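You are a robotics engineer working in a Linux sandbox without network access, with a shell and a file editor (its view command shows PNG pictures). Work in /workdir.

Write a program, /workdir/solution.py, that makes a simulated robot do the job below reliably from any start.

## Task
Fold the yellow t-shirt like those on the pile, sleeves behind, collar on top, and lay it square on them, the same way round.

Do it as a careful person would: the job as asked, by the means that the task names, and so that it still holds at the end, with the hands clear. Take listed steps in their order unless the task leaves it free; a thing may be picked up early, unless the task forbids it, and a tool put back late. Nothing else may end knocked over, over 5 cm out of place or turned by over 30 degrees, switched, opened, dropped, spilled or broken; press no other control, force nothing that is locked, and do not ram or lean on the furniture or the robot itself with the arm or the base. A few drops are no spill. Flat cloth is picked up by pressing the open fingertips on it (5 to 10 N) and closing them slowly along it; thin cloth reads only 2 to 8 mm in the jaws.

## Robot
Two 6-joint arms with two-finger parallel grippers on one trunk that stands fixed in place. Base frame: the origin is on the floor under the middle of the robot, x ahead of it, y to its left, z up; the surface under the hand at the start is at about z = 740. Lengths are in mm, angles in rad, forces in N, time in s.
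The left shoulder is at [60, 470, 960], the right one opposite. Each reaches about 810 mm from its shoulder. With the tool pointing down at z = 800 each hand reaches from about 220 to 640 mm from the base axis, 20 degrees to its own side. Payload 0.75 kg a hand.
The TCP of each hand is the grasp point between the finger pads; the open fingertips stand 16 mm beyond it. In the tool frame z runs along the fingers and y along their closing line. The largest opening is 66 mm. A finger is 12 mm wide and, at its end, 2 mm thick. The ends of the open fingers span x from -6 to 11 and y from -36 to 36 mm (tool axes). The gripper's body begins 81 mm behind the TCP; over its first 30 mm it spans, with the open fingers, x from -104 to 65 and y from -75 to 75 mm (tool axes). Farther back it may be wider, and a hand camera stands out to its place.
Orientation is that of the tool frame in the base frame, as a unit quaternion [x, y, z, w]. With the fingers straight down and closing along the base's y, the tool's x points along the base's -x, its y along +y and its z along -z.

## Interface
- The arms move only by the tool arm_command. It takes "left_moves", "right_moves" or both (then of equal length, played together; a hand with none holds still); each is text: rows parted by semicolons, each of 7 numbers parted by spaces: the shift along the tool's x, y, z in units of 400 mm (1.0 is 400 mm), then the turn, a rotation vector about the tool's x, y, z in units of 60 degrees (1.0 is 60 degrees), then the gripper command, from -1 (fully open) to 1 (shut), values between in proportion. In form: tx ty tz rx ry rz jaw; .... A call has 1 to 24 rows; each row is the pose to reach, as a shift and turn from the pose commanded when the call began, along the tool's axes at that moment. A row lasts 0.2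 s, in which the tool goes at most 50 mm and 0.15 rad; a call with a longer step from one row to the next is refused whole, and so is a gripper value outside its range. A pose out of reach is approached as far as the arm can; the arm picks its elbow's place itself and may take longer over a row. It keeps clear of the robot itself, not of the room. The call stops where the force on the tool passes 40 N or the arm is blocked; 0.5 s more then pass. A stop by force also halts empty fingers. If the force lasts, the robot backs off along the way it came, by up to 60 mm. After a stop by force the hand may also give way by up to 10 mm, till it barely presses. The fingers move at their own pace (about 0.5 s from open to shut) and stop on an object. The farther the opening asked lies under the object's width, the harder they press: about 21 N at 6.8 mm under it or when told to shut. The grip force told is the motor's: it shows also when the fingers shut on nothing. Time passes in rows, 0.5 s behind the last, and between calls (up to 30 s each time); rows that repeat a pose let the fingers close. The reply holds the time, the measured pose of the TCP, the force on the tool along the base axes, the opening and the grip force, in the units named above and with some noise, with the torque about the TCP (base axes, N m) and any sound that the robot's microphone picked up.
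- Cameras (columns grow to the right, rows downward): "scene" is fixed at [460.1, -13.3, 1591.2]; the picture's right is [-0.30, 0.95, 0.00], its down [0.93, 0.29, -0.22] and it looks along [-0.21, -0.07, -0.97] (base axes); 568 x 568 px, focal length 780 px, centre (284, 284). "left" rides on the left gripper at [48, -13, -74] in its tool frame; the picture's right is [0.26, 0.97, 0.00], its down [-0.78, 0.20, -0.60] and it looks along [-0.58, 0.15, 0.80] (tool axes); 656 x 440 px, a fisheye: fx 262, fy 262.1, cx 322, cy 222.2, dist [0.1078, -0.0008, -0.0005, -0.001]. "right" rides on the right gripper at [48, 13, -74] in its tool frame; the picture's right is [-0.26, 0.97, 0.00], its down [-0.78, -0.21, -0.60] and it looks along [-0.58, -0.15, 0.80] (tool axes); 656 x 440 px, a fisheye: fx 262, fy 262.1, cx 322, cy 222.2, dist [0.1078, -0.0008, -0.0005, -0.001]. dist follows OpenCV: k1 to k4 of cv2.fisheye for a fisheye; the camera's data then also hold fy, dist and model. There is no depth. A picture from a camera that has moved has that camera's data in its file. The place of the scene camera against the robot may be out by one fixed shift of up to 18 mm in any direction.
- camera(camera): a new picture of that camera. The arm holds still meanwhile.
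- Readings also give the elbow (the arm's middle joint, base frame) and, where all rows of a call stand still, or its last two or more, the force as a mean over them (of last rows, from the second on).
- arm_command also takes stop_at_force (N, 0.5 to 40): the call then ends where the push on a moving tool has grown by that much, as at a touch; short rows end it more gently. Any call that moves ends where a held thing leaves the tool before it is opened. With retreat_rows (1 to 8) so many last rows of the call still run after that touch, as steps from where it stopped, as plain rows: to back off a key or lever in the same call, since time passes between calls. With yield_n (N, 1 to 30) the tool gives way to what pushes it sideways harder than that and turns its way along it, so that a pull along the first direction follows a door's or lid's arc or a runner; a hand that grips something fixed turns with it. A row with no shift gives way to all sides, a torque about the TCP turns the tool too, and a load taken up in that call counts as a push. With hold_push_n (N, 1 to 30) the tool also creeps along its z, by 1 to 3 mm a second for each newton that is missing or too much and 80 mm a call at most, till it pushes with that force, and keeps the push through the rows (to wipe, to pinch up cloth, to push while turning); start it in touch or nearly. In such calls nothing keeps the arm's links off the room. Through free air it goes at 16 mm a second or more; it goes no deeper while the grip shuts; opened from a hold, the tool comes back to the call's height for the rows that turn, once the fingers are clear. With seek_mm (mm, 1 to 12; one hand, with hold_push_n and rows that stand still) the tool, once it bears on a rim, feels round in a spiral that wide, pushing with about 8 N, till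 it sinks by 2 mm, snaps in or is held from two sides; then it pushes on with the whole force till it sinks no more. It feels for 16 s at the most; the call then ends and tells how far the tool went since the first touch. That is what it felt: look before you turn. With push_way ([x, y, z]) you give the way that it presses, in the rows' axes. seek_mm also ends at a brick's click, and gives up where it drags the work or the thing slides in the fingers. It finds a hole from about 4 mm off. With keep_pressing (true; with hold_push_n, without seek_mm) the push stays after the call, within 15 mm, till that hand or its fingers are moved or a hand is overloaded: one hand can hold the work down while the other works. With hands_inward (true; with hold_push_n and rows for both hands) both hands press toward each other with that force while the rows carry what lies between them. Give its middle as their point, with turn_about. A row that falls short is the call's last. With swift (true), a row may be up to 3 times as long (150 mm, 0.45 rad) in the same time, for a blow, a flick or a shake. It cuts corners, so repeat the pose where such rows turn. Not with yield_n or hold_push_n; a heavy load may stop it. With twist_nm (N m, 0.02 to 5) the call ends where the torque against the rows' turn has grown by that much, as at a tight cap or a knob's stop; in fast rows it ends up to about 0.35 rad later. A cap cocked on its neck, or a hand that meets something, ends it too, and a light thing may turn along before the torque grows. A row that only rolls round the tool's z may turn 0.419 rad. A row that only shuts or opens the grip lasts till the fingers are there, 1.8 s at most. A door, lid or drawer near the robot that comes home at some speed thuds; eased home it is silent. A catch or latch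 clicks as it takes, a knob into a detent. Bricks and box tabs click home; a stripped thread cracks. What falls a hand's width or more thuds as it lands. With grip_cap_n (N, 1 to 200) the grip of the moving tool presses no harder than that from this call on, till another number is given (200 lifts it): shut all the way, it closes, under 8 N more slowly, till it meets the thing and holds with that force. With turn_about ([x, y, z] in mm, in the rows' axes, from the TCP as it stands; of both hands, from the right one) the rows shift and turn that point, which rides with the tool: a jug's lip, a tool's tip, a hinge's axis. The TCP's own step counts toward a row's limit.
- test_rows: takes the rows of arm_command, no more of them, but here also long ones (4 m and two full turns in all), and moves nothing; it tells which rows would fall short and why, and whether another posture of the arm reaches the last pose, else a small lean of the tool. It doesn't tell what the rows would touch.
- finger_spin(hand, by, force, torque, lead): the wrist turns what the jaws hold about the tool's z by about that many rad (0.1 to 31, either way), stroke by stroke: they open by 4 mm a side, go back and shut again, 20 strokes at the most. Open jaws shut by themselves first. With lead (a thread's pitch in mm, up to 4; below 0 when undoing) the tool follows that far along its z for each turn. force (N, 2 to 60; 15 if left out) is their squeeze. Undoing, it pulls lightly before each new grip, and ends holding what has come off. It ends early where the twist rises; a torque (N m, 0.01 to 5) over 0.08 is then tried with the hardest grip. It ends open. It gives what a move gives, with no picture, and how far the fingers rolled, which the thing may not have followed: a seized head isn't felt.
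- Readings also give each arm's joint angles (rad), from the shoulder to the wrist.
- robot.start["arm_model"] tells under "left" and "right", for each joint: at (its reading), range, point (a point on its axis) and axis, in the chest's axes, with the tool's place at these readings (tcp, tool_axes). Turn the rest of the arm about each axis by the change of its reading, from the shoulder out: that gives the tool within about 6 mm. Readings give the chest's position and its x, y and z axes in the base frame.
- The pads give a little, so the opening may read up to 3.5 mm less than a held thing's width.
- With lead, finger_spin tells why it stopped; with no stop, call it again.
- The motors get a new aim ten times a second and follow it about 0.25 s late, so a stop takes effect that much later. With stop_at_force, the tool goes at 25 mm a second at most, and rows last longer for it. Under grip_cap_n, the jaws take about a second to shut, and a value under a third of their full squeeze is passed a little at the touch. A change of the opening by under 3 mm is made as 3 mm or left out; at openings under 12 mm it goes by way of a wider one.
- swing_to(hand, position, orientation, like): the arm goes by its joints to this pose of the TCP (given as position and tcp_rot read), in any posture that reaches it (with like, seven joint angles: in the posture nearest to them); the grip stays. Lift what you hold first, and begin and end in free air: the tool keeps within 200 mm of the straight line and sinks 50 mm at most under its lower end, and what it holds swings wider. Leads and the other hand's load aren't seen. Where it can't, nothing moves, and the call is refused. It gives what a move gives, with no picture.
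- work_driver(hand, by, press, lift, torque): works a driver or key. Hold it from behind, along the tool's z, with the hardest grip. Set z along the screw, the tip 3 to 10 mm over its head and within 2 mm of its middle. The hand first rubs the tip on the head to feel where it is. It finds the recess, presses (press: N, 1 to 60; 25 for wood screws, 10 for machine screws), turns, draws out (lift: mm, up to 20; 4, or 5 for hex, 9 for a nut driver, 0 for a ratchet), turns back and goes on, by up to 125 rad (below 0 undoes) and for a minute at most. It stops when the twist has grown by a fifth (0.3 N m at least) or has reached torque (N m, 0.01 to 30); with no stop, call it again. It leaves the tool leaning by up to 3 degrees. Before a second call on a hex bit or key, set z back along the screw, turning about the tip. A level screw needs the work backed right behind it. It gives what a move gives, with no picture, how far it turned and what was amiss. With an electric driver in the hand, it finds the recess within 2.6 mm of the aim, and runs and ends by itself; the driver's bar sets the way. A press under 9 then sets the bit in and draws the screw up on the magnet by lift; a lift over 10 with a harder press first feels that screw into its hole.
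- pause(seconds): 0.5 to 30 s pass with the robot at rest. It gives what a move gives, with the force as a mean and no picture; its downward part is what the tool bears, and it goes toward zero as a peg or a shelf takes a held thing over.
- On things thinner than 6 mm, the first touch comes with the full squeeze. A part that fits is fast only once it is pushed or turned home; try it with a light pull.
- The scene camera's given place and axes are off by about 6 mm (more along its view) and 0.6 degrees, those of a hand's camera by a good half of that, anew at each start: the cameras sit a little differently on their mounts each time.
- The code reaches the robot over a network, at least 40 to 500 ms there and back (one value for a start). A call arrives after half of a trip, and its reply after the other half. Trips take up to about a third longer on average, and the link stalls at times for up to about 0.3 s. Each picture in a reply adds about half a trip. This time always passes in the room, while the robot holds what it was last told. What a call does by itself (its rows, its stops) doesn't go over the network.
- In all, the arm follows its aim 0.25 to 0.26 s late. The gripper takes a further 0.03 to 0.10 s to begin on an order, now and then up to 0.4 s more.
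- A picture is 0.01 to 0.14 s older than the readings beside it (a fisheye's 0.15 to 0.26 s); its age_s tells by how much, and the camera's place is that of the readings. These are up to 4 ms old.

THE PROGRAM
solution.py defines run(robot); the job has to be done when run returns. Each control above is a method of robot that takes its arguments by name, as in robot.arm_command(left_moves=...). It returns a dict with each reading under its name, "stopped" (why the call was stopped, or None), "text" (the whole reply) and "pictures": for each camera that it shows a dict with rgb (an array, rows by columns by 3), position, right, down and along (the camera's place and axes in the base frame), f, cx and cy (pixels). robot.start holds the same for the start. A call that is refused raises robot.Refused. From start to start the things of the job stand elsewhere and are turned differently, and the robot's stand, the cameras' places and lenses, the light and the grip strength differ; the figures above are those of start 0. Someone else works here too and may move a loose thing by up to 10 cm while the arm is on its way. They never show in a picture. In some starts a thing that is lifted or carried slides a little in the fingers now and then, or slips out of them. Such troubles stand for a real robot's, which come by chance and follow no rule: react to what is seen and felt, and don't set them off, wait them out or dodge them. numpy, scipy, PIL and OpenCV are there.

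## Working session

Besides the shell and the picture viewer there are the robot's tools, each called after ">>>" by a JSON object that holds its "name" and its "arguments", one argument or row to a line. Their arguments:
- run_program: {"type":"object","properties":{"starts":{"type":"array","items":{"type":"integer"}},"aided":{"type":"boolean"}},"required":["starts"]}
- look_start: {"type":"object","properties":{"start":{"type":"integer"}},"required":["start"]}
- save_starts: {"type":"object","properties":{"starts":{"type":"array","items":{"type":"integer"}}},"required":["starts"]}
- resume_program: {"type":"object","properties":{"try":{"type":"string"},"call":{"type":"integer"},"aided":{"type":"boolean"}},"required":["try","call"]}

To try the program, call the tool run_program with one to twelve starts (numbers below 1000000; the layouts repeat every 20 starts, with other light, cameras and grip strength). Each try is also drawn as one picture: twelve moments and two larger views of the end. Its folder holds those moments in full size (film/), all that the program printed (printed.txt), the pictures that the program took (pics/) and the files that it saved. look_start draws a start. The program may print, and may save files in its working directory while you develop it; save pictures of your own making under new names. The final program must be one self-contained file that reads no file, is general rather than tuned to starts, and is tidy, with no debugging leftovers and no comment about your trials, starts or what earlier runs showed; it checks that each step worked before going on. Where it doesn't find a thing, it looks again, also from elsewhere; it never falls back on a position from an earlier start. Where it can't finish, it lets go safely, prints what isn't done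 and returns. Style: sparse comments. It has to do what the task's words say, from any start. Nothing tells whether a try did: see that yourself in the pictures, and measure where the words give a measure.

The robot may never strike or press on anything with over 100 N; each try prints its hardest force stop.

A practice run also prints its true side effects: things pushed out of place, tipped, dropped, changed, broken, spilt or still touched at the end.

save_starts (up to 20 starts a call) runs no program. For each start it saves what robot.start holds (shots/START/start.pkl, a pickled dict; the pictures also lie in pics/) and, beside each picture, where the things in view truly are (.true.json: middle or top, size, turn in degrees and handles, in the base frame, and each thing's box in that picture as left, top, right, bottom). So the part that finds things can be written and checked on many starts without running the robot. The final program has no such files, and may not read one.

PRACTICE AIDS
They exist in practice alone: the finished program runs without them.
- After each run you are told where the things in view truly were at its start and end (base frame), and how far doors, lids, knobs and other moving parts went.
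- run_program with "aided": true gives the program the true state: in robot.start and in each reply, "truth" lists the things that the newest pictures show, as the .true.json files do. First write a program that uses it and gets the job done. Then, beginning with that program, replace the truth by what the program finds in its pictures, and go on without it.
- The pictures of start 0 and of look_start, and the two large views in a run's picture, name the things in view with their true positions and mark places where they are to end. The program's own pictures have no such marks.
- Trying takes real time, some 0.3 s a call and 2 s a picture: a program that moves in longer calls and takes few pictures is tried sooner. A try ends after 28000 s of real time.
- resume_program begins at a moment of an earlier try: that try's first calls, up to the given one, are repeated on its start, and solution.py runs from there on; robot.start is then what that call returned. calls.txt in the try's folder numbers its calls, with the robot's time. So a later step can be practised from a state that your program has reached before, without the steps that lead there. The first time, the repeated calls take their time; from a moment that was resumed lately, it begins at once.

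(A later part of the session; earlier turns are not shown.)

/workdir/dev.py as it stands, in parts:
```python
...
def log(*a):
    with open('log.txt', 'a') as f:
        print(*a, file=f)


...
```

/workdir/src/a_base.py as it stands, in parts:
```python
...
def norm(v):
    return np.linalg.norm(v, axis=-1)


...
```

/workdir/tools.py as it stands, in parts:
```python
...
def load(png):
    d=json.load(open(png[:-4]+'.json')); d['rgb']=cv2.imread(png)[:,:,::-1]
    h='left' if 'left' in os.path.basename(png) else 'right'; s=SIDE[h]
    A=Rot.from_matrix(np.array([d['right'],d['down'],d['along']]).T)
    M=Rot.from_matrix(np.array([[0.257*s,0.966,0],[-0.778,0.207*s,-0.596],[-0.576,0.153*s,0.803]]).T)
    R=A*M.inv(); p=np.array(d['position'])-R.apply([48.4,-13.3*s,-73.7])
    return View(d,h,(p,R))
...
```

```bash
cd /workdir; cat dev.py; cat exp/v1.py; cat recs.py; ls runs | tail -20
```

```text
import time, pickle
T0 = time.time()
KNOWN = {'arm_model', 'stopped', 'text', 'truth', 'pictures', 'clock', 'chest position', 'chest axes'} | {h + k for h in HANDS for k in ('_position', '_tcp_rot', '_contact_force', '_mean force', '_moment', '_grip_width', '_grip_force', '_joint angles', '_elbow', " joints allow a turn about the tool's z of")}
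np.set_printoptions(linewidth=200, suppress=True, legacy='1.25')
RECORDS = []


def log(*a):
    with open('log.txt', 'a') as f:
        print(*a, file=f)


def note_sent(g):
    with open('sent.pkl', 'ab') as f:
        pickle.dump((g.now['clock'], {h: (p, r.as_quat()) for h, (p, r) in g.sent.items()}, dict(g.jaw)), f)


def note_reply(g):
    odd = {k: v for k, v in g.now.items() if k not in KNOWN and v and k != 'stops so far'}
    if odd or g.now['stopped']:
        log('   ODD', str(g.now['stopped'])[:90], str(odd)[:200])
        if g.now['stopped']:
            say(g, 'stop')
            log('      joints', g.now['left_joint angles'], g.now['right_joint angles'], g.now['left_moment'], g.now['right_moment'])


def truth_of(g, name='yellow t-shirt'):
    return [t for t in g.now.get('truth', []) if t['name'] == name]


def say(g, tag=''):
    s = f"[{g.now['clock']:.1f} {time.time()-T0:.0f}s] {tag}"
    for h in HANDS:
        f = g.now.get(h + '_mean force', g.now[h + '_contact_force'])
        s += f" | {h[0]} {np.round(g.tip(h)).astype(int)} d{np.round(-g.lag(h)).astype(int)} F{np.round(f).astype(int)} w{g.width(h)}"
    log(s)
    for t in truth_of(g):
        log('     own', np.array(t['own_corners']).astype(int).tolist(), 'neck', np.array(t['neck']).astype(int).tolist(), 'open', t['lies_open'], 'top', t['top_z'])


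def record(g, tag, views, mask, z=744.0, **extra):
    acc, n = np.zeros((*GRID.shape[:2], 3), np.float32), np.zeros(GRID.shape[:2], np.float32)
    for v in views:
        px = np.float32(v.pixel(np.dstack([GRID, np.full(GRID.shape[:2], z)])))
        w = cv2.remap(np.float32(v.clear), px, None, cv2.INTER_LINEAR) / (1 + (norm(GRID - v.at[:2]) / 300) ** 8)
        acc += cv2.remap(v.rgb, px, None, cv2.INTER_LINEAR) * w[..., None]
        n += w
    RECORDS.append(dict(tag=tag, clock=g.now['clock'], mask=mask, rgb=np.uint8(acc / (n[..., None] + 1e-12)), truth=g.now.get('truth', []),
                        views=[{k: x for k, x in v.__dict__.items() if k not in ("cloth", "clear", "shown")} for v in views], error=g.error, marks=[], **extra))
    flush()


def mark(*pts):
    if RECORDS:
        RECORDS[-1]['marks'] += [np.array(p) for p in pts]
        flush()


def flush():
    with open(f'rec{len(RECORDS) - 1:03d}.pkl', 'wb') as f:
        pickle.dump(RECORDS[-1], f)


def variant():
    import os
    for k in range(99):
        try:
            os.mkdir(f'/workdir/v/claim{k}')
            return k
        except FileExistsError:
            pass


LATE = 380


def late(g):
    return g.now['clock'] > LATE


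def stop_if_late(g, more=0):
    if g.now['clock'] > LATE + more:
        raise Trouble('late')


def say_pile(g):
    T = sorted(SEEN.get('pile', []), key=lambda t: -t['centre'][2])
    if T:
        top = Pose(vec(*T[0]['centre'][:2]), wrap(T[0]['yaw'] + 90))
        log('      true pile', top.middle, round(top.angle), 'lower', top.own(vec(*T[-1]['centre'][:2])).round(), round(wrap(T[-1]['yaw'] - T[0]['yaw'])))
        for t in SEEN.get('shirt', []):
            log('      on pile: corners', top.own(np.array(t['corners'])[:, :2]).round().astype(int).tolist(), 'own', top.own(np.array(t['own_corners'])[:, :2]).round().astype(int).tolist(), 'neck', top.own(vec(*t['neck'][:2])).round(), 'top', t['top_z']) if g.loaded else None
    SEEN.clear()


SEEN = {}


def view(self, h):
    reply = self.robot.camera(camera=h)
    for key, name in (('pile', 'folded yellow t-shirt'), ('shirt', 'yellow t-shirt')):
        found = [t for t in reply.get('truth', []) if t['name'] == name]
        if found:
            SEEN[key] = found
    return View(reply['pictures'][h], h, self.read(h)).correct(self.error[h])


Arms.view = view


LATE = 430
VARIANT = variant() % 2
log('VARIANT', VARIANT)
if VARIANT:
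    SLEEVE, SLEEVE_LAY = vec(235.0, 335.0), (vec(272, -80), 89, -1, 485, 346)
import sys,glob,pickle,cv2,numpy as np,os
X=(130,850); Y=(-330,650)
def cell(p): return (int((Y[1]-p[1])/3),int((X[1]-p[0])/3))
def draw(r,title='',k=1.0,X=X,Y=Y,truth=True):
    i0,i1=int((X[0]-120)/3),int((X[1]-120)/3); j0,j1=int((Y[0]+780)/3),int((Y[1]+780)/3)
    im=r['rgb'][i0:i1,j0:j1][::-1,::-1,::-1].copy(); m=r['mask'][i0:i1,j0:j1][::-1,::-1].astype(np.uint8)
    im=cv2.resize(im,None,fx=k,fy=k,interpolation=cv2.INTER_CUBIC if k>1 else cv2.INTER_AREA)
    f=lambda p:(int(((780+0)*0+(-780+3*(j1-1))-p[1])/3*k+k/2),int(((120+3*(i1-1))-p[0])/3*k+k/2))
    cs=cv2.findContours(cv2.resize(m,None,fx=k,fy=k,interpolation=cv2.INTER_NEAREST),cv2.RETR_EXTERNAL,cv2.CHAIN_APPROX_NONE)[0]
    cv2.drawContours(im,cs,-1,(0,120,0),1)
    for t in r['truth'] if truth else []:
        if t['name']=='yellow t-shirt':
            for n,p in zip('HHSSN',t['own_corners']+[t['neck']]): cv2.putText(im,n,(f(p)[0]-4,f(p)[1]+4),0,0.4,(255,0,0),1)
    for p in r['marks']:
        if p.ndim==1: cv2.drawMarker(im,f(p),(0,0,255),cv2.MARKER_TILTED_CROSS,8,2)
        else: cv2.polylines(im,[np.int32([f(q) for q in p])],True,(255,0,255),1)
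    cv2.putText(im,title+' '+r['tag'],(3,13),0,0.45,(0,255,255),1)
    return im
def load(d): return [pickle.load(open(f,'rb')) for f in sorted(glob.glob(d+'/rec*.pkl'))]
def sheet(ims,cols,out='v/m.png'):
    ims=list(ims)
    while len(ims)%cols: ims.append(np.zeros_like(ims[0]))
    cv2.imwrite(out,np.vstack([np.hstack(ims[i:i+cols]) for i in range(0,len(ims),cols)]))
if __name__=='__main__':
    # recs.py RUN starts(comma|all) tags(comma|all) cols scale
    run,starts,tags,cols,k=sys.argv[1],sys.argv[2],sys.argv[3],int(sys.argv[4]),float(sys.argv[5])
    ds=sorted(glob.glob(f'runs/{run}_*')) if starts=='all' else [glob.glob(f'runs/{run}_start{s}')[0] for s in starts.split(',')]
    ims=[]
    for d in ds:
        R=load(d)
        for i,r in enumerate(R):
            if tags=='all' or r['tag'] in tags.split(',') or (tags=='last' and i==len(R)-1): ims.append(draw(r,f"{d.split('start')[-1]}:{i}",k))
    print(len(ims)); sheet(ims,cols)
046_start16
046_start19
046_start2
046_start3
046_start5
046_start6
046_start9
047_start17
048_start20
048_start22
048_start24
048_start26
048_start27
048_start28
048_start30
048_start32
048_start33
048_start37
048_start38
048_start39
```

```bash
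cd /workdir && python recs.py 048 22,28,37 open,trail 8 0.75 && cp v/m.png v/m1.png && python recs.py 048 20,24,27 open,trail 8 0.75 && cp v/m.png v/m2.png; cut -c1-200 runs/048_start22/log.txt | head -70
```

```text
49
40
VARIANT 0
edges [ 202.  840.  463. -672.] [0.03 0.08] 80
pile [ 416. -340.] -10
[50.4 103s] look 0 open area 26 | l [ 270  299 1234] d[ 0 -1 -1] F[ 4 -4  8] w0.0 | r [ 269 -128 1227] d[-1  3 -8] F[ 0  0 -3] w0.0
     own [[313, -20, 742], [385, 9, 741], [424, -108, 741], [323, 51, 743]] neck [492, -51, 742] open 0.17 top 868.0
   ring share 0.00
   lie [ 90.   1. 124. 466.  66.] misfit 2.261 up False collar 124
[65.3 159s] down | l [475 -54 749] d[ 6 -8 26] F[ 0  2 13] w49.6 | r [ 282 -442 1188] d[ 2 -2 -2] F[5 2 3] w0.0
     own [[313, -20, 742], [386, 8, 741], [421, -110, 741], [323, 51, 743]] neck [491, -57, 742] open 0.18 top 816.0
[67.8 198s] pinched | l [472 -60 749] d[  3 -14  26] F[-4  2 13] w8.0 | r [ 282 -442 1187] d[ 2 -2 -2] F[4 2 4] w0.0
     own [[313, -21, 742], [388, 6, 741], [435, -109, 741], [323, 51, 743]] neck [484, -68, 748] open 0.17 top 816.0
[72.0 271s] hangs | l [ 339 -107 1305] d[  4  -8 -18] F[  5 -10   6] w7.0 | r [ 281 -442 1187] d[ 1 -2 -2] F[4 1 2] w0.0
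     own [[288, -88, 862], [356, -94, 1006], [351, -158, 1207], [372, -98, 1046]] neck [351, -111, 1314] open 0.07 top 1324.0
[81.8 456s] look 1 trail area 40 | l [468 492 931] d[-2 -3  1] F[ 0 -1  2] w6.8 | r [ 269 -128 1227] d[-1  3 -8] F[-1 -2 -4] w0.0
     own [[346, 299, 742], [410, 350, 748], [490, 479, 828], [477, 418, 750]] neck [479, 485, 928] open 0.17 top 954.0
   trail 239 {'left': array([353.95360547, 297.13911265]), 'right': None} False
[92.0 563s] down | l [353 296 745] d[ 5 -5 11] F[-2  2 18] w33.6 | r [ 279 -444 1188] d[-1 -5 -2] F[6 2 5] w0.0
     own [[345, 292, 741], [411, 350, 749], [478, 502, 741], [476, 419, 752]] neck [500, 539, 747] open 0.22 top 818.0
[94.5 589s] pinched | l [354 296 745] d[ 6 -5  8] F[ 0  2 13] w3.6 | r [ 279 -444 1188] d[-1 -5 -2] F[5 2 6] w0.0
     own [[345, 288, 741], [411, 345, 748], [478, 501, 741], [477, 418, 751]] neck [498, 541, 747] open 0.23 top 817.0
[101.2 679s] hangs | l [ 333  -97 1325] d[-2  3  2] F[-3  8 -6] w3.2 | r [ 279 -445 1187] d[-1 -5 -2] F[3 1 3] w0.0
     own [[323, -93, 1327], [279, -121, 1119], [362, -158, 843], [323, -196, 941]] neck [405, -51, 862] open 0.09 top 1337.0
[111.1 780s] look 2 trail area 76 | l [470 492 930] d[ 0 -3  0] F[0 0 2] w3.2 | r [ 270 -126 1226] d[ 0  5 -9] F[2 5 4] w0.0
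     own [[474, 472, 943], [445, 344, 778], [393, 111, 751], [280, 234, 746]] neck [450, 147, 742] open 0.32 top 953.0
   trail 387 {'left': array([399.45120692, 123.98871105]), 'right': array([399.45120692, 123.98871105])} True
[117.8 837s] down | l [469 492 929] d[-1 -3 -1] F[-1 -1  2] w3.2 | r [400 123 745] d[ 4  5 22] F[-10 -17  16] w33.8
     own [[472, 472, 942], [445, 345, 777], [396, 117, 741], [280, 234, 746]] neck [450, 147, 743] open 0.32 top 952.0
   ODD stopped in row 5 (right hand): the force on the tool passed its limit at 40 N (the reading {'stopped in row 5 (right hand)': 'the force on the tool passed its limit at 40 N (the readings are fr
[119.4 852s] stop | l [469 492 929] d[-1 -3 -1] F[-1 -1 -1] w3.2 | r [403 123 745] d[ 7  5 23] F[4 5 2] w8.8
     own [[473, 472, 942], [445, 345, 777], [401, 120, 742], [280, 234, 746]] neck [451, 147, 743] open 0.32 top 952.0
      joints [-0.138, 0.166, 0.0, 1.766, 0.159, 1.121, -0.876] [1.047, 1.093, 0.0, 0.873, 0.01, 0.586, 0.023] [0.02, -0.14, 0.05] [-0.15, 0.06, 0.03]
TROUBLE stopped in row 5 (right hand): the force on the tool passed its limit at 40 N (the readings are from after the stop); the commanded pose is now the measured one
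   SWING 1, 0.03] | right_grip_width: 23.8 | right_grip_force: 0.0 | right_joint angles: [0.34, -0.396, 0.0, 1.642, -0.045, 1.709, 0.342] | right_elbow: [2.1, -489.9, 1260.0] | chest position: [-0.0, 
   SWING 8, 0.01] | right_grip_width: 23.8 | right_grip_force: 0.1 | right_joint angles: [0.337, -0.403, 0.0, 1.651, -0.047, 1.71, 0.342] | right_elbow: [0.9, -490.8, 1259.0] | chest position: [-0.0, 
[141.3 1019s] look 3 open area 17 | l [ 269  297 1233] d[-1 -3 -2] F[ 4 -5  9] w0.0 | r [ 269 -125 1227] d[-1  5 -8] F[-1 -1 -5] w0.0
     own [[404, 104, 853], [430, 81, 799], [398, 55, 741], [399, 43, 749]] neck [469, 99, 743] open 0.12 top 876.0
   ring share 0.00
   lie [  2.  12.  49. 575.  -9.] misfit 4.706 up False collar 126
[148.9 1090s] down | l [390  73 757] d[10 -1 28] F[-8  8 27] w49.6 | r [ 278 -442 1190] d[-2 -2  1] F[4 1 5] w0.0
     own [[409, 91, 759], [431, 77, 776], [408, 53, 741], [404, 39, 749]] neck [473, 99, 743] open 0.12 top 836.0
[151.3 1142s] pinched | l [396  75 755] d[16  1 24] F[-2  6 19] w5.0 | r [ 277 -442 1190] d[-3 -2  1] F[4 2 3] w0.0
     own [[399, 79, 759], [428, 73, 778], [408, 52, 741], [403, 39, 748]] neck [473, 99, 744] open 0.12 top 840.0
[156.8 1211s] hangs | l [ 340 -108 1304] d[  5  -8 -18] F[ 0  2 -4] w4.2 | r [ 277 -442 1190] d[-3 -2  1] F[3 1 3] w0.0
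     own [[344, -102, 1304], [365, -89, 1001], [358, -154, 873], [399, -120, 1177]] neck [314, -133, 1035] open 0.09 top 1316.0
[166.7 1300s] look 4 trail area 44 | l [463 500 934] d[-7  5  4] F[-1 -1  2] w4.2 | r [ 268 -127 1226] d[-2  4 -9] F[1 2 0] w0.0
     own [[464, 504, 937], [444, 376, 753], [411, 196, 743], [487, 486, 791]] neck [402, 347, 762] open 0.21 top 952.0
   trail 311 {'left': array([413.07541829, 206.32459946]), 'right': None} False
[176.8 1360s] down | l [413 216 743] d[ 6  5 12] F[-1  0 15] w33.6 | r [ 279 -444 1192] d[-1 -4  3] F[5 2 4] w0.0
     own [[536, 566, 766], [445, 376, 752], [407, 193, 740], [486, 489, 757]] neck [403, 349, 763] open 0.27 top 824.0
[179.2 1387s] pinched | l [414 214 743] d[ 7  3 10] F[-1  0 14] w6.8 | r [ 279 -444 1192] d[-1 -4  3] F[4 2 3] w0.0
     own [[535, 565, 765], [445, 373, 751], [416, 203, 741], [487, 487, 757]] neck [402, 345, 761] open 0.26 top 823.0
[184.9 1443s] hangs | l [ 339 -104 1306] d[  4  -5 -16] F[ 3 -5  4] w2.8 | r [ 279 -444 1192] d[-1 -4  2] F[3 1 2] w0.0
     own [[364, -163, 761], [402, -164, 934], [349, -113, 1315], [293, -76, 804]] neck [347, -174, 1059] open 0.1 top 1325.0
[194.7 1525s] look 5 trail area 76 | l [466 500 935] d[-4  5  5] F[-1  0  2] w2.8 | r [ 269 -127 1225] d[ -1   4 -10] F[3 8 6] w0.0
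     own [[432, 71, 748], [462, 331, 741], [472, 490, 927], [346, 176, 746]] neck [458, 348, 775] open 0.33 top 948.0
   trail 429 {'left': array([430.76164933,  85.33991178]), 'right': array([430.76164933,  85.33991178])} True
[201.2 1586s] down | l [466 501 933] d[-4  6  3] F[-2 -1  0] w2.8 | r [432  78 744] d[ 6 -1 21] F[-12 -18  18] w34.0
     own [[434, 72, 742], [462, 332, 741], [472, 490, 926], [346, 176, 746]] neck [458, 349, 774] open 0.33 top 947.0
[203.7 1613s] pinched | l [466 501 933] d[-4  6  3] F[-1 -1  1] w2.8 | r [427  84 744] d[ 0  4 18] F[-13 -12  13] w5.8
     own [[427, 79, 741], [462, 332, 741], [472, 490, 926], [346, 176, 746]] neck [458, 349, 774] open 0.33 top 946.0
   span 489 lag 6 2.8 3.2
   span 519 lag 6 2.8 3.2
   span 549 lag 5 2.8 3.2
   span 579 lag 7 2.8 3.2
[216.3 1736s] laid 568 room [345.0, 380.0] | l [570 412 752] d[-4  7  4] F[-11   0   2] w2.8 | r [ 644 -139  753] d[-5  1  5] F[0 3 3] w3.2
     own [[646, -143, 750], [439, 87, 741], [579, 402, 745], [337, -1, 748]] neck [386, 276, 742] open 0.61 top 767.0
[225.2 1767s] look 6 open area 111 | l [ 269  299 1234] d[-1 -2 -1] F[ 4 -4  7] w0.0 | r [ 270 -125 1225] d[  0   5 -10] F[3 7 6] w0.0
     own [[656, -139, 742], [439, 87, 741], [610, 412, 754], [337, -1, 748]] neck [386, 276, 742] open 0.64 top 767.0
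   ring [502. 194.] -31 share 1.00 collar [148.  21.] 0.011
   edge 0.014
```

View /workdir/v/m1.png

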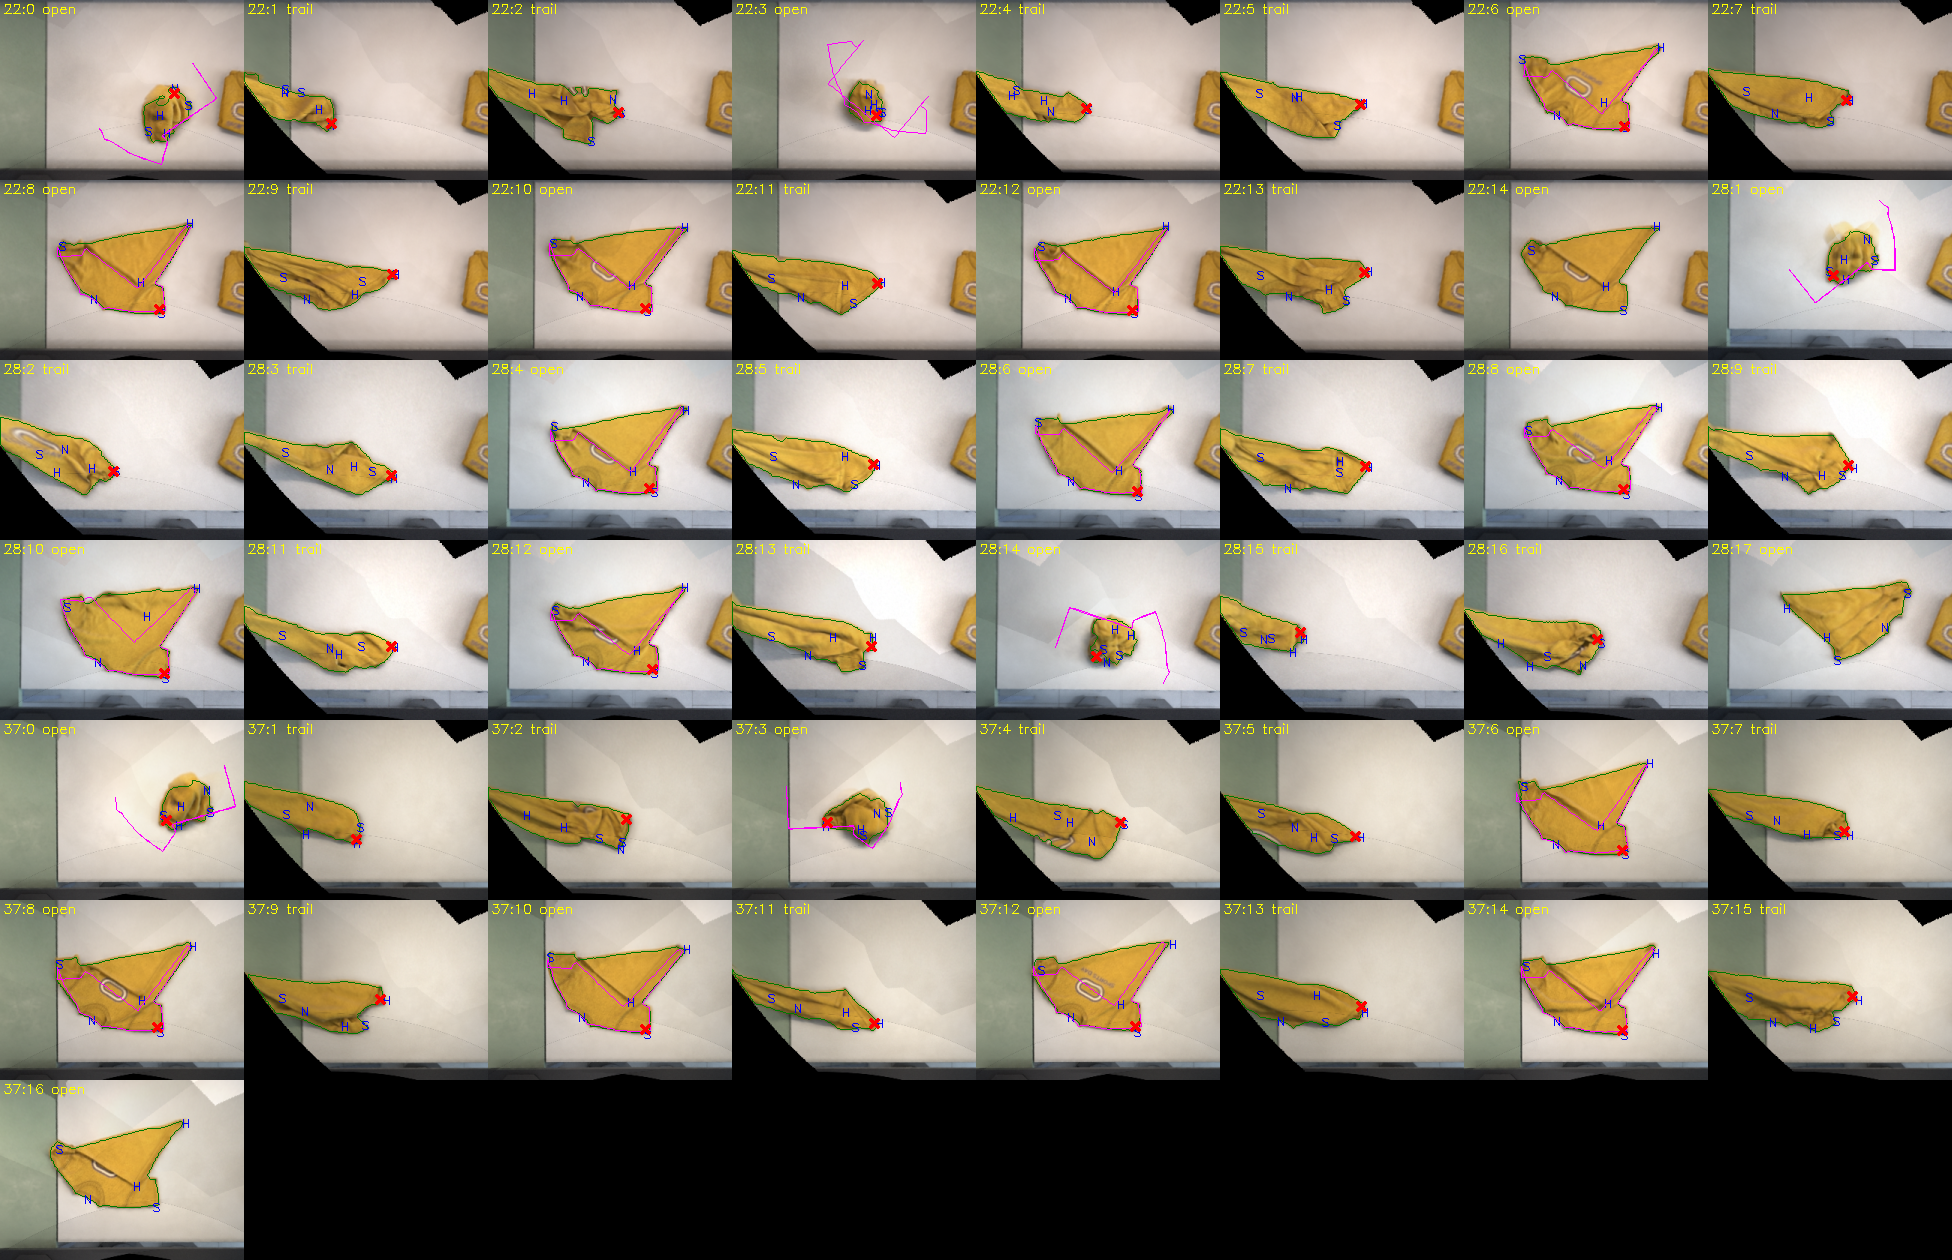

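View /workdir/v/m2.png

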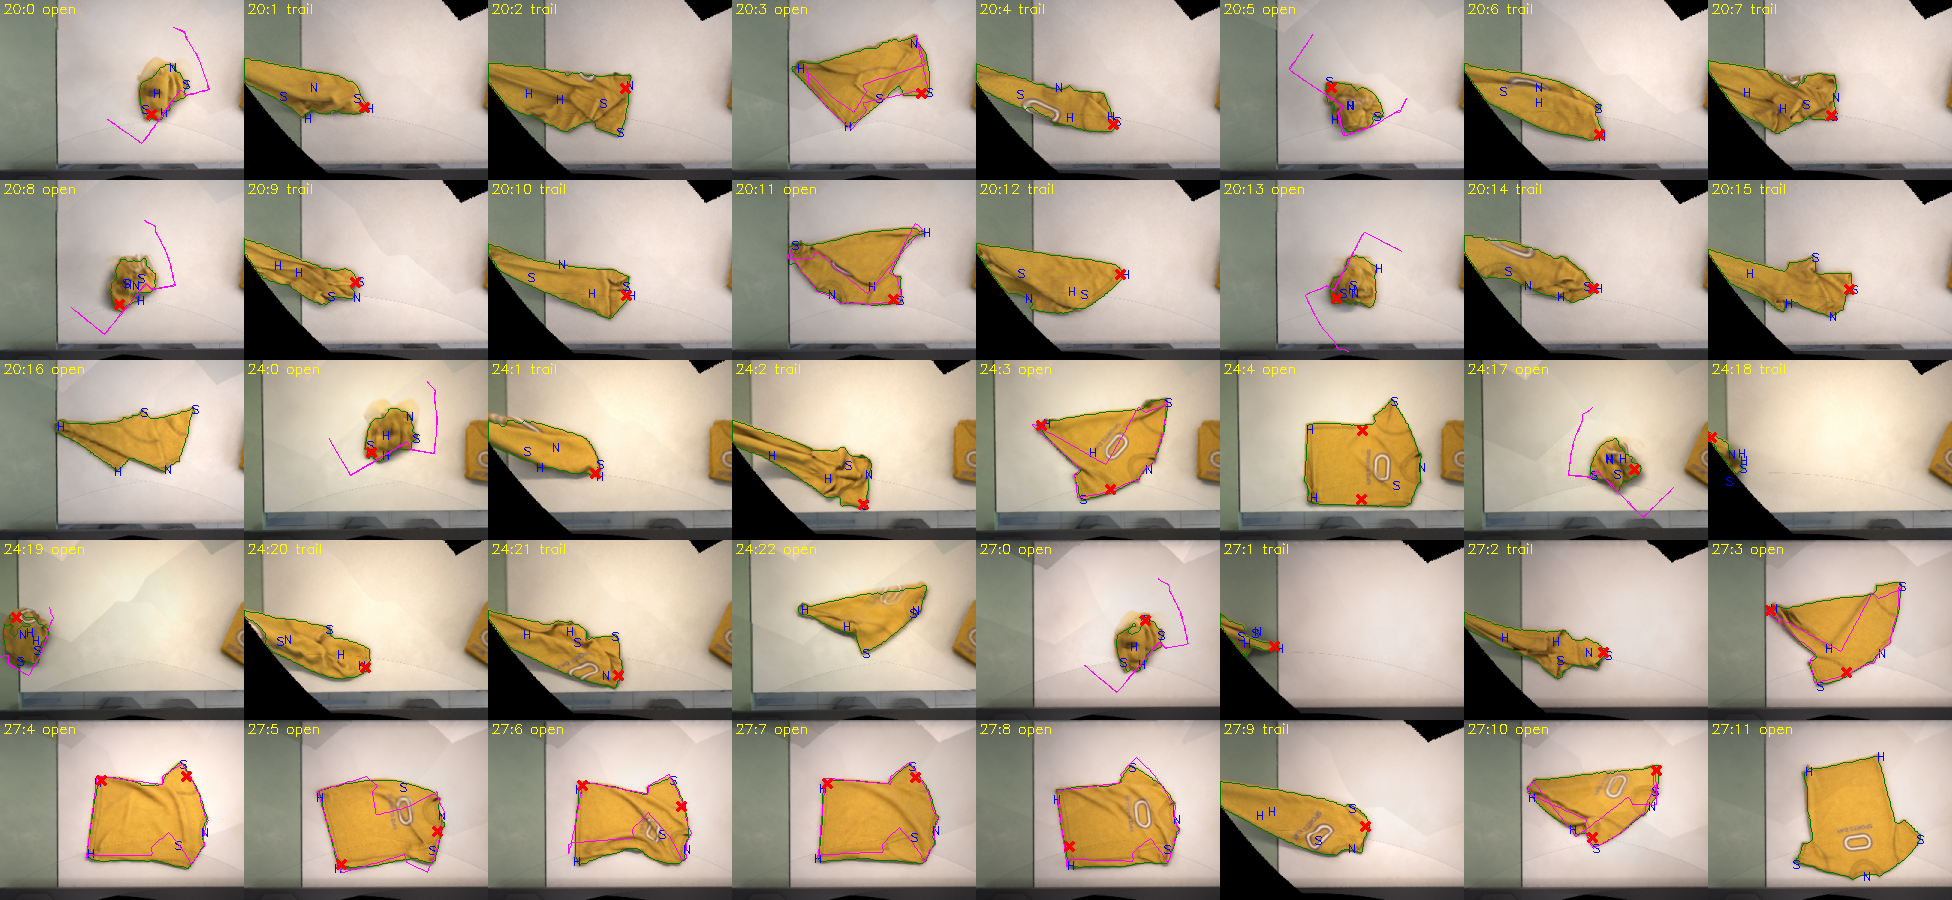

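```bash
cd /workdir && grep -n -A22 "look 10 open" runs/048_start27/log.txt | cut -c1-190; cat t13.py; cat exp/c9.py; cat err.py; cat build.py; python t13.py 048.27:10 048.27:11 048.28:4 048.28:8
```

```text
113:[409.9 2896s] look 10 open area 105 | l [ 270  299 1235] d[ 0 -1  0] F[ 4 -4  7] w0.0 | r [ 271 -125 1224] d[  1   6 -11] F[3 6 5] w0.0
114-     own [[410, 212, 742], [536, 375, 742], [333, 118, 745], [560, -118, 741]] neck [502, -105, 743] open 0.59 top 774.0
115-   ring [585.  34.] -128 share 1.00 collar [127.  27.] 0.035
116-   edge 0.011
117-   flat? -122 across -252 14 sleeves -257 91 hem [-148.  -19.  132.] top [212. 236. 206.]
118-   lie [301.  19.  97. 636. 117.] misfit 0.076 up True collar -96
119-[417.7 2912s] down | l [376 135 743] d[ 3 -3 13] F[-4  3 10] w34.1 | r [ 647 -120  749] d[ 8  7 26] F[-9 -5 16] w33.8
120-     own [[410, 212, 742], [536, 375, 742], [333, 118, 745], [568, -116, 741]] neck [508, -105, 743] open 0.59 top 772.0
121-[420.1 2938s] pinched | l [381 132 743] d[ 7 -6 16] F[-3  3 12] w6.5 | r [ 647 -118  749] d[ 8  9 23] F[ 2  3 12] w2.8
122-     own [[410, 209, 742], [536, 373, 742], [350, 126, 749], [569, -120, 741]] neck [509, -107, 743] open 0.57 top 769.0
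123-[444.0 3108s] laid 402 room [465.0, 460.0] | l [297 276 752] d[ 5 -2  4] F[ 2 -2  3] w3.1 | r [ 277 -105  746] d[ 5  0 -2] F[6 8 3] w2.2
124-     own [[701, -45, 750], [640, 243, 744], [280, 290, 741], [368, -203, 743]] neck [220, 15, 743] open 0.91 top 766.0
125-[453.3 3132s] look 11 open area 163 | l [ 270  300 1235] d[0 0 0] F[ 3 -2  5] w0.0 | r [ 269 -130 1234] d[-2  0 -1] F[ 0 -1  1] w0.0
126-     own [[701, -45, 750], [640, 243, 744], [270, 292, 742], [368, -203, 742]] neck [220, 14, 744] open 0.92 top 766.0
127-   ring [358.  47.] -174 share 1.00 collar [132.  12.] 0.044
128-   edge 0.023
129-   flat? -172 across -184 157 sleeves -259 246 hem [-238. -245. -251.] top [197. 217. 213.]
130-TROUBLE late
131-   SWING  [1.2, 0.2, 1.9] | right_moment: [-0.08, 0.15, 0.05] | right_grip_width: 0.0 | right_grip_force: 14.9 | right_joint angles: [1.213, 0.201, 0.0, 0.691, -0.408, 2.058, 1.037] | ri
132-   SWING : [6.3, 2.3, 6.6] | right_moment: [-0.09, 0.18, -0.04] | right_grip_width: 23.9 | right_grip_force: 0.0 | right_joint angles: [0.33, -0.398, 0.0, 1.637, -0.054, 1.799, 0.356] | 
from tools import *
import recs
from ends import top
# t13.py name:idx ... : magnified top views of flat states
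ims=[]
for a in sys.argv[1:]:
    n,i=a.split(':'); run,st=n.split('.'); r=pickle.load(open(f'runs/{run}_start{st}/rec{int(i):03d}.pkl','rb'))
    im=top(r,GRID[r['mask']].mean(0),-90,744,half=290,s=1.5); cv2.putText(im,a,(3,15),0,0.5,(255,255,0),1); ims.append(im)
recs.sheet(ims,4)


def setup(robot, pile=(394, -517, -19), edges=(209, 897, 412, -722)):
    g = Job(robot)
    g.error, g.edges = ERROR, vec(*edges)
    g.pile = g.home = Pile(vec(*pile[:2]), pile[2])
    for h in HANDS:
        for _ in range(3):
            g.now = robot.arm_command(**{h + '_moves': '0 0 -0.03 0 0 0 1;0 0 -0.06 0 0 0 1;0.03 0 -0.06 0 0 0 1'}, stop_at_force=0.5)
            if g.now['stopped']:
                break
        log('sync', h, g.now['stopped'])
        g.sent[h], g.jaw[h] = g.read(h), SHUT
    g.wish = {h: (g.tip(h), g.true(h)[1]) for h in HANDS}
    return g


import sys,pickle,glob,numpy as np
r=pickle.load(open(sorted(glob.glob(f'/workdir/runs/{sys.argv[1]}/rec*.pkl'))[0],'rb'))
open('/workdir/exp/_err.py','w').write('\nERROR = {%s}\n'%', '.join(f"'{h}': np.array({[round(float(x),6) for x in e]})" for h,e in r['error'].items()))
import sys,glob,re
# build.py final | build.py dev [exp file]
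parts=[open(f).read() for f in sorted(glob.glob('/workdir/src/[a-z]_*.py'))]
s=''.join(parts)
if sys.argv[1]=='final':
    s=''.join(l for l in s.splitlines(True) if not l.rstrip().endswith('#dev'))
else:
    s+=open('/workdir/dev.py').read()
    for f in sys.argv[2:]: s+=open(f).read()
open('/workdir/solution.py','w').write(s)
print(len(s.splitlines()),'lines')
```

View /workdir/v/m.png

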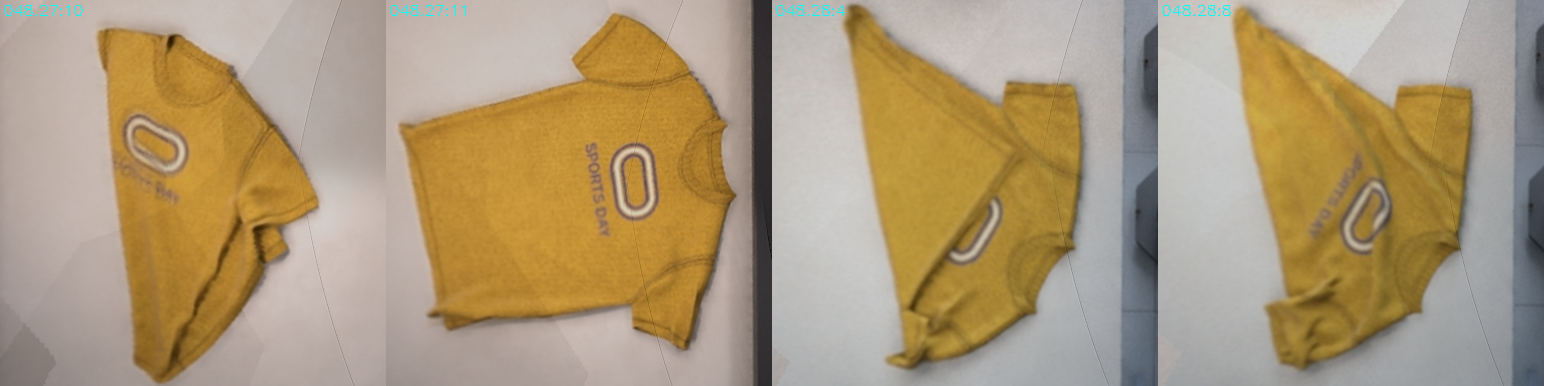

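```bash
cd /workdir && cat > pstat.py <<'EOF'
import sys,glob,re,numpy as np
rows=[]
for run in sys.argv[1:]:
  for d in sorted(glob.glob(f'runs/{run}_*')):
    L=[l for l in open(d+'/log.txt') if not l.startswith('     own')]
    def parse(l):
        o={}
        for m in re.finditer(r'\| ([lr]) \[([^\]]*)\] d\[([^\]]*)\] F\[([^\]]*)\] w([\d.]+)',l):
            o[m[1]]=[np.array(m[k].split(),float) for k in (2,3,4)]+[float(m[5])]
        return o
    for i,l in enumerate(L):
        if '] down |' in l or '] stop |' in l and '] down |' not in L[i-2]:
            a=parse(l); stop='] stop |' in l
            nxt=L[i+1] if i+1<len(L) else ''
            for h in 'lr':
                p,dd,F,w=a[h]
                if p[2]<775 and (w>20 or stop):
                    reach=np.hypot(p[0]-60,p[1]-(470 if h=='l' else -470))
                    res='DESC '+L[i-1][7:40] if stop else ('w%.1f Fz%d'%(parse(nxt)[h][3],parse(nxt)[h][2][2]) if 'pinched' in nxt else 'STOP '+nxt[7:40])
                    rows.append((reach,d[5:],h,p,dd,F,w,res))
rows.sort(key=lambda r:r[0])
for r in rows:
    if 'w'!=r[7][0]: print(round(r[0]),*r[1:])
for lo,hi in ((200,400),(400,480),(480,560),(560,620),(620,670),(670,760)):
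    R=[r for r in rows if lo<=r[0]<hi and r[7][0]=='w']
    if R:
        print(lo,hi,len(R),'z',np.percentile([r[3][2] for r in R],[10,50,90]).round(),'lag',np.percentile([r[4][2] for r in R],[10,50,90]).round(),'Fz',np.percentile([r[5][2] for r in R],[10,50,90]).round(),'|F|',np.percentile([np.linalg.norm(r[5]) for r in R],[10,50,90]).round(),'miss',sum(float(r[7].split()[0][1:])<1.7 for r in R))
print([ (round(r[0]),r[4][2],r[5][2],r[7]) for r in rows if r[7][0]=='w' and float(r[7].split()[0][1:])<2.4])
EOF
python pstat.py 048 | cut -c1-260; echo; python pstat.py 046 | cut -c1-600; grep -h -B3 "left the tool" runs/048_*/log.txt | grep -E "pinched" | cut -c1-170; python - <<'EOF'
import pickle,glob
s=pickle.load(open(glob.glob('/workdir/shots/*/start.pkl')[0],'rb'))
for j in s['arm_model']['left']['joints'] if 'joints' in s['arm_model']['left'] else s['arm_model']['left']: print(j)
EOF
```

```text
455 048_start33 r [ 485. -308.  763.] [128. 185.  14.] [6. 4. 1.] 66.0 DESC stopped in row 15 (right hand): t
498 048_start24 l [533. 627. 742.] [ 2. -1. 14.] [-11.  -4.  17.] 34.2 STOP stopped in row 6 (left hand): the
662 048_start28 r [417.  87. 745.] [ 1.  5. 22.] [-17. -24.  22.] 33.9 STOP stopped in row 6 (right hand): th
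668 048_start20 r [465.  61. 745.] [  2.  -2. -25.] [-5. -8.  2.] 33.8 DESC stopped in row 6 (right hand): th
684 048_start22 r [400. 123. 745.] [ 4.  5. 22.] [-10. -17.  16.] 33.8 STOP stopped in row 5 (right hand): th
699 048_start33 r [409. 136. 742.] [ 2.  6. 20.] [-10. -17.  14.] 34.0 STOP stopped in row 6 (right hand): th
700 048_start20 r [395. 145. 747.] [ 14.   1. -23.] [3. 5. 2.] 33.8 DESC stopped in row 6 (right hand): th
200 400 11 z [743. 743. 745.] lag [ 8. 11. 12.] Fz [12. 16. 20.] |F| [12. 16. 21.] miss 0
400 480 37 z [742. 743. 747.] lag [11. 13. 16.] Fz [12. 14. 20.] |F| [12. 15. 21.] miss 0
480 560 50 z [742. 742. 745.] lag [14. 15. 18.] Fz [12. 15. 16.] |F| [13. 16. 19.] miss 1
560 620 18 z [741. 743. 745.] lag [15. 18. 20.] Fz [10. 12. 16.] |F| [11. 17. 21.] miss 0
620 670 38 z [743. 744. 748.] lag [19. 20. 25.] Fz [10. 14. 18.] |F| [12. 19. 26.] miss 1
670 760 27 z [746. 748. 750.] lag [23. 25. 27.] Fz [13. 15. 17.] |F| [17. 19. 22.] miss 1
[(342, np.float64(9.0), np.float64(12.0), 'w1.9 Fz10'), (425, np.float64(11.0), np.float64(13.0), 'w2.2 Fz11'), (436, np.float64(16.0), np.float64(19.0), 'w2.0 Fz16'), (500, np.float64(14.0), np.float64(17.0), 'w0.0 Fz16'), (522, np.float64(14.0), np.float64(1

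623 046_start19 r [338.  88. 745.] [  75.  215. -484.] [4. 8. 2.] 33.9 DESC stopped in row 15 (right hand): t
681 046_start2 r [313. 162. 746.] [  45.  283. -486.] [2. 3. 2.] 34.0 DESC stopped in row 16 (right hand): t
681 046_start0 r [389. 126. 748.] [ 124.  248. -488.] [1. 1. 0.] 33.8 DESC stopped in row 16 (right hand): t
681 046_start0 r [390. 126. 748.] [0. 0. 0.] [-1. -1.  0.] 34.1 DESC stopped in row 9 (left hand): the
200 400 15 z [741. 743. 745.] lag [ 8. 12. 15.] Fz [12. 16. 20.] |F| [12. 17. 22.] miss 1
400 480 24 z [740. 743. 749.] lag [12. 14. 20.] Fz [10. 18. 21.] |F| [10. 18. 22.] miss 0
480 560 36 z [740. 743. 746.] lag [14. 16. 20.] Fz [14. 15. 18.] |F| [15. 16. 19.] miss 0
560 620 25 z [740. 743. 745.] lag [16. 20. 22.] Fz [11. 14. 16.] |F| [11. 16. 21.] miss 1
620 670 39 z [743. 746. 755.] lag [21. 25. 33.] Fz [13. 16. 18.] |F| [15. 20. 22.] miss 1
670 760 13 z [746. 748. 752.] lag [25. 29. 33.] Fz [12. 15. 18.] |F| [13. 19. 22.] miss 0
[(291, np.float64(12.0), np.float64(26.0), 'w1.6 Fz14'), (565, np.float64(18.0), np.float64(12.0), 'w0.0 Fz13'), (619, np.float64(22.0), np.float64(14.0), 'w1.9 Fz10'), (621, np.float64(26.0), np.float64(17.0), 'w1.2 Fz10'), (640, np.float64(21.0), np.float64(11.0), 'w2.2 Fz15'), (649, np.float64(25.0), np.float64(11.0), 'w2.0 Fz14')]
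at
range
point
axis
slides
tcp
tool_axes
```

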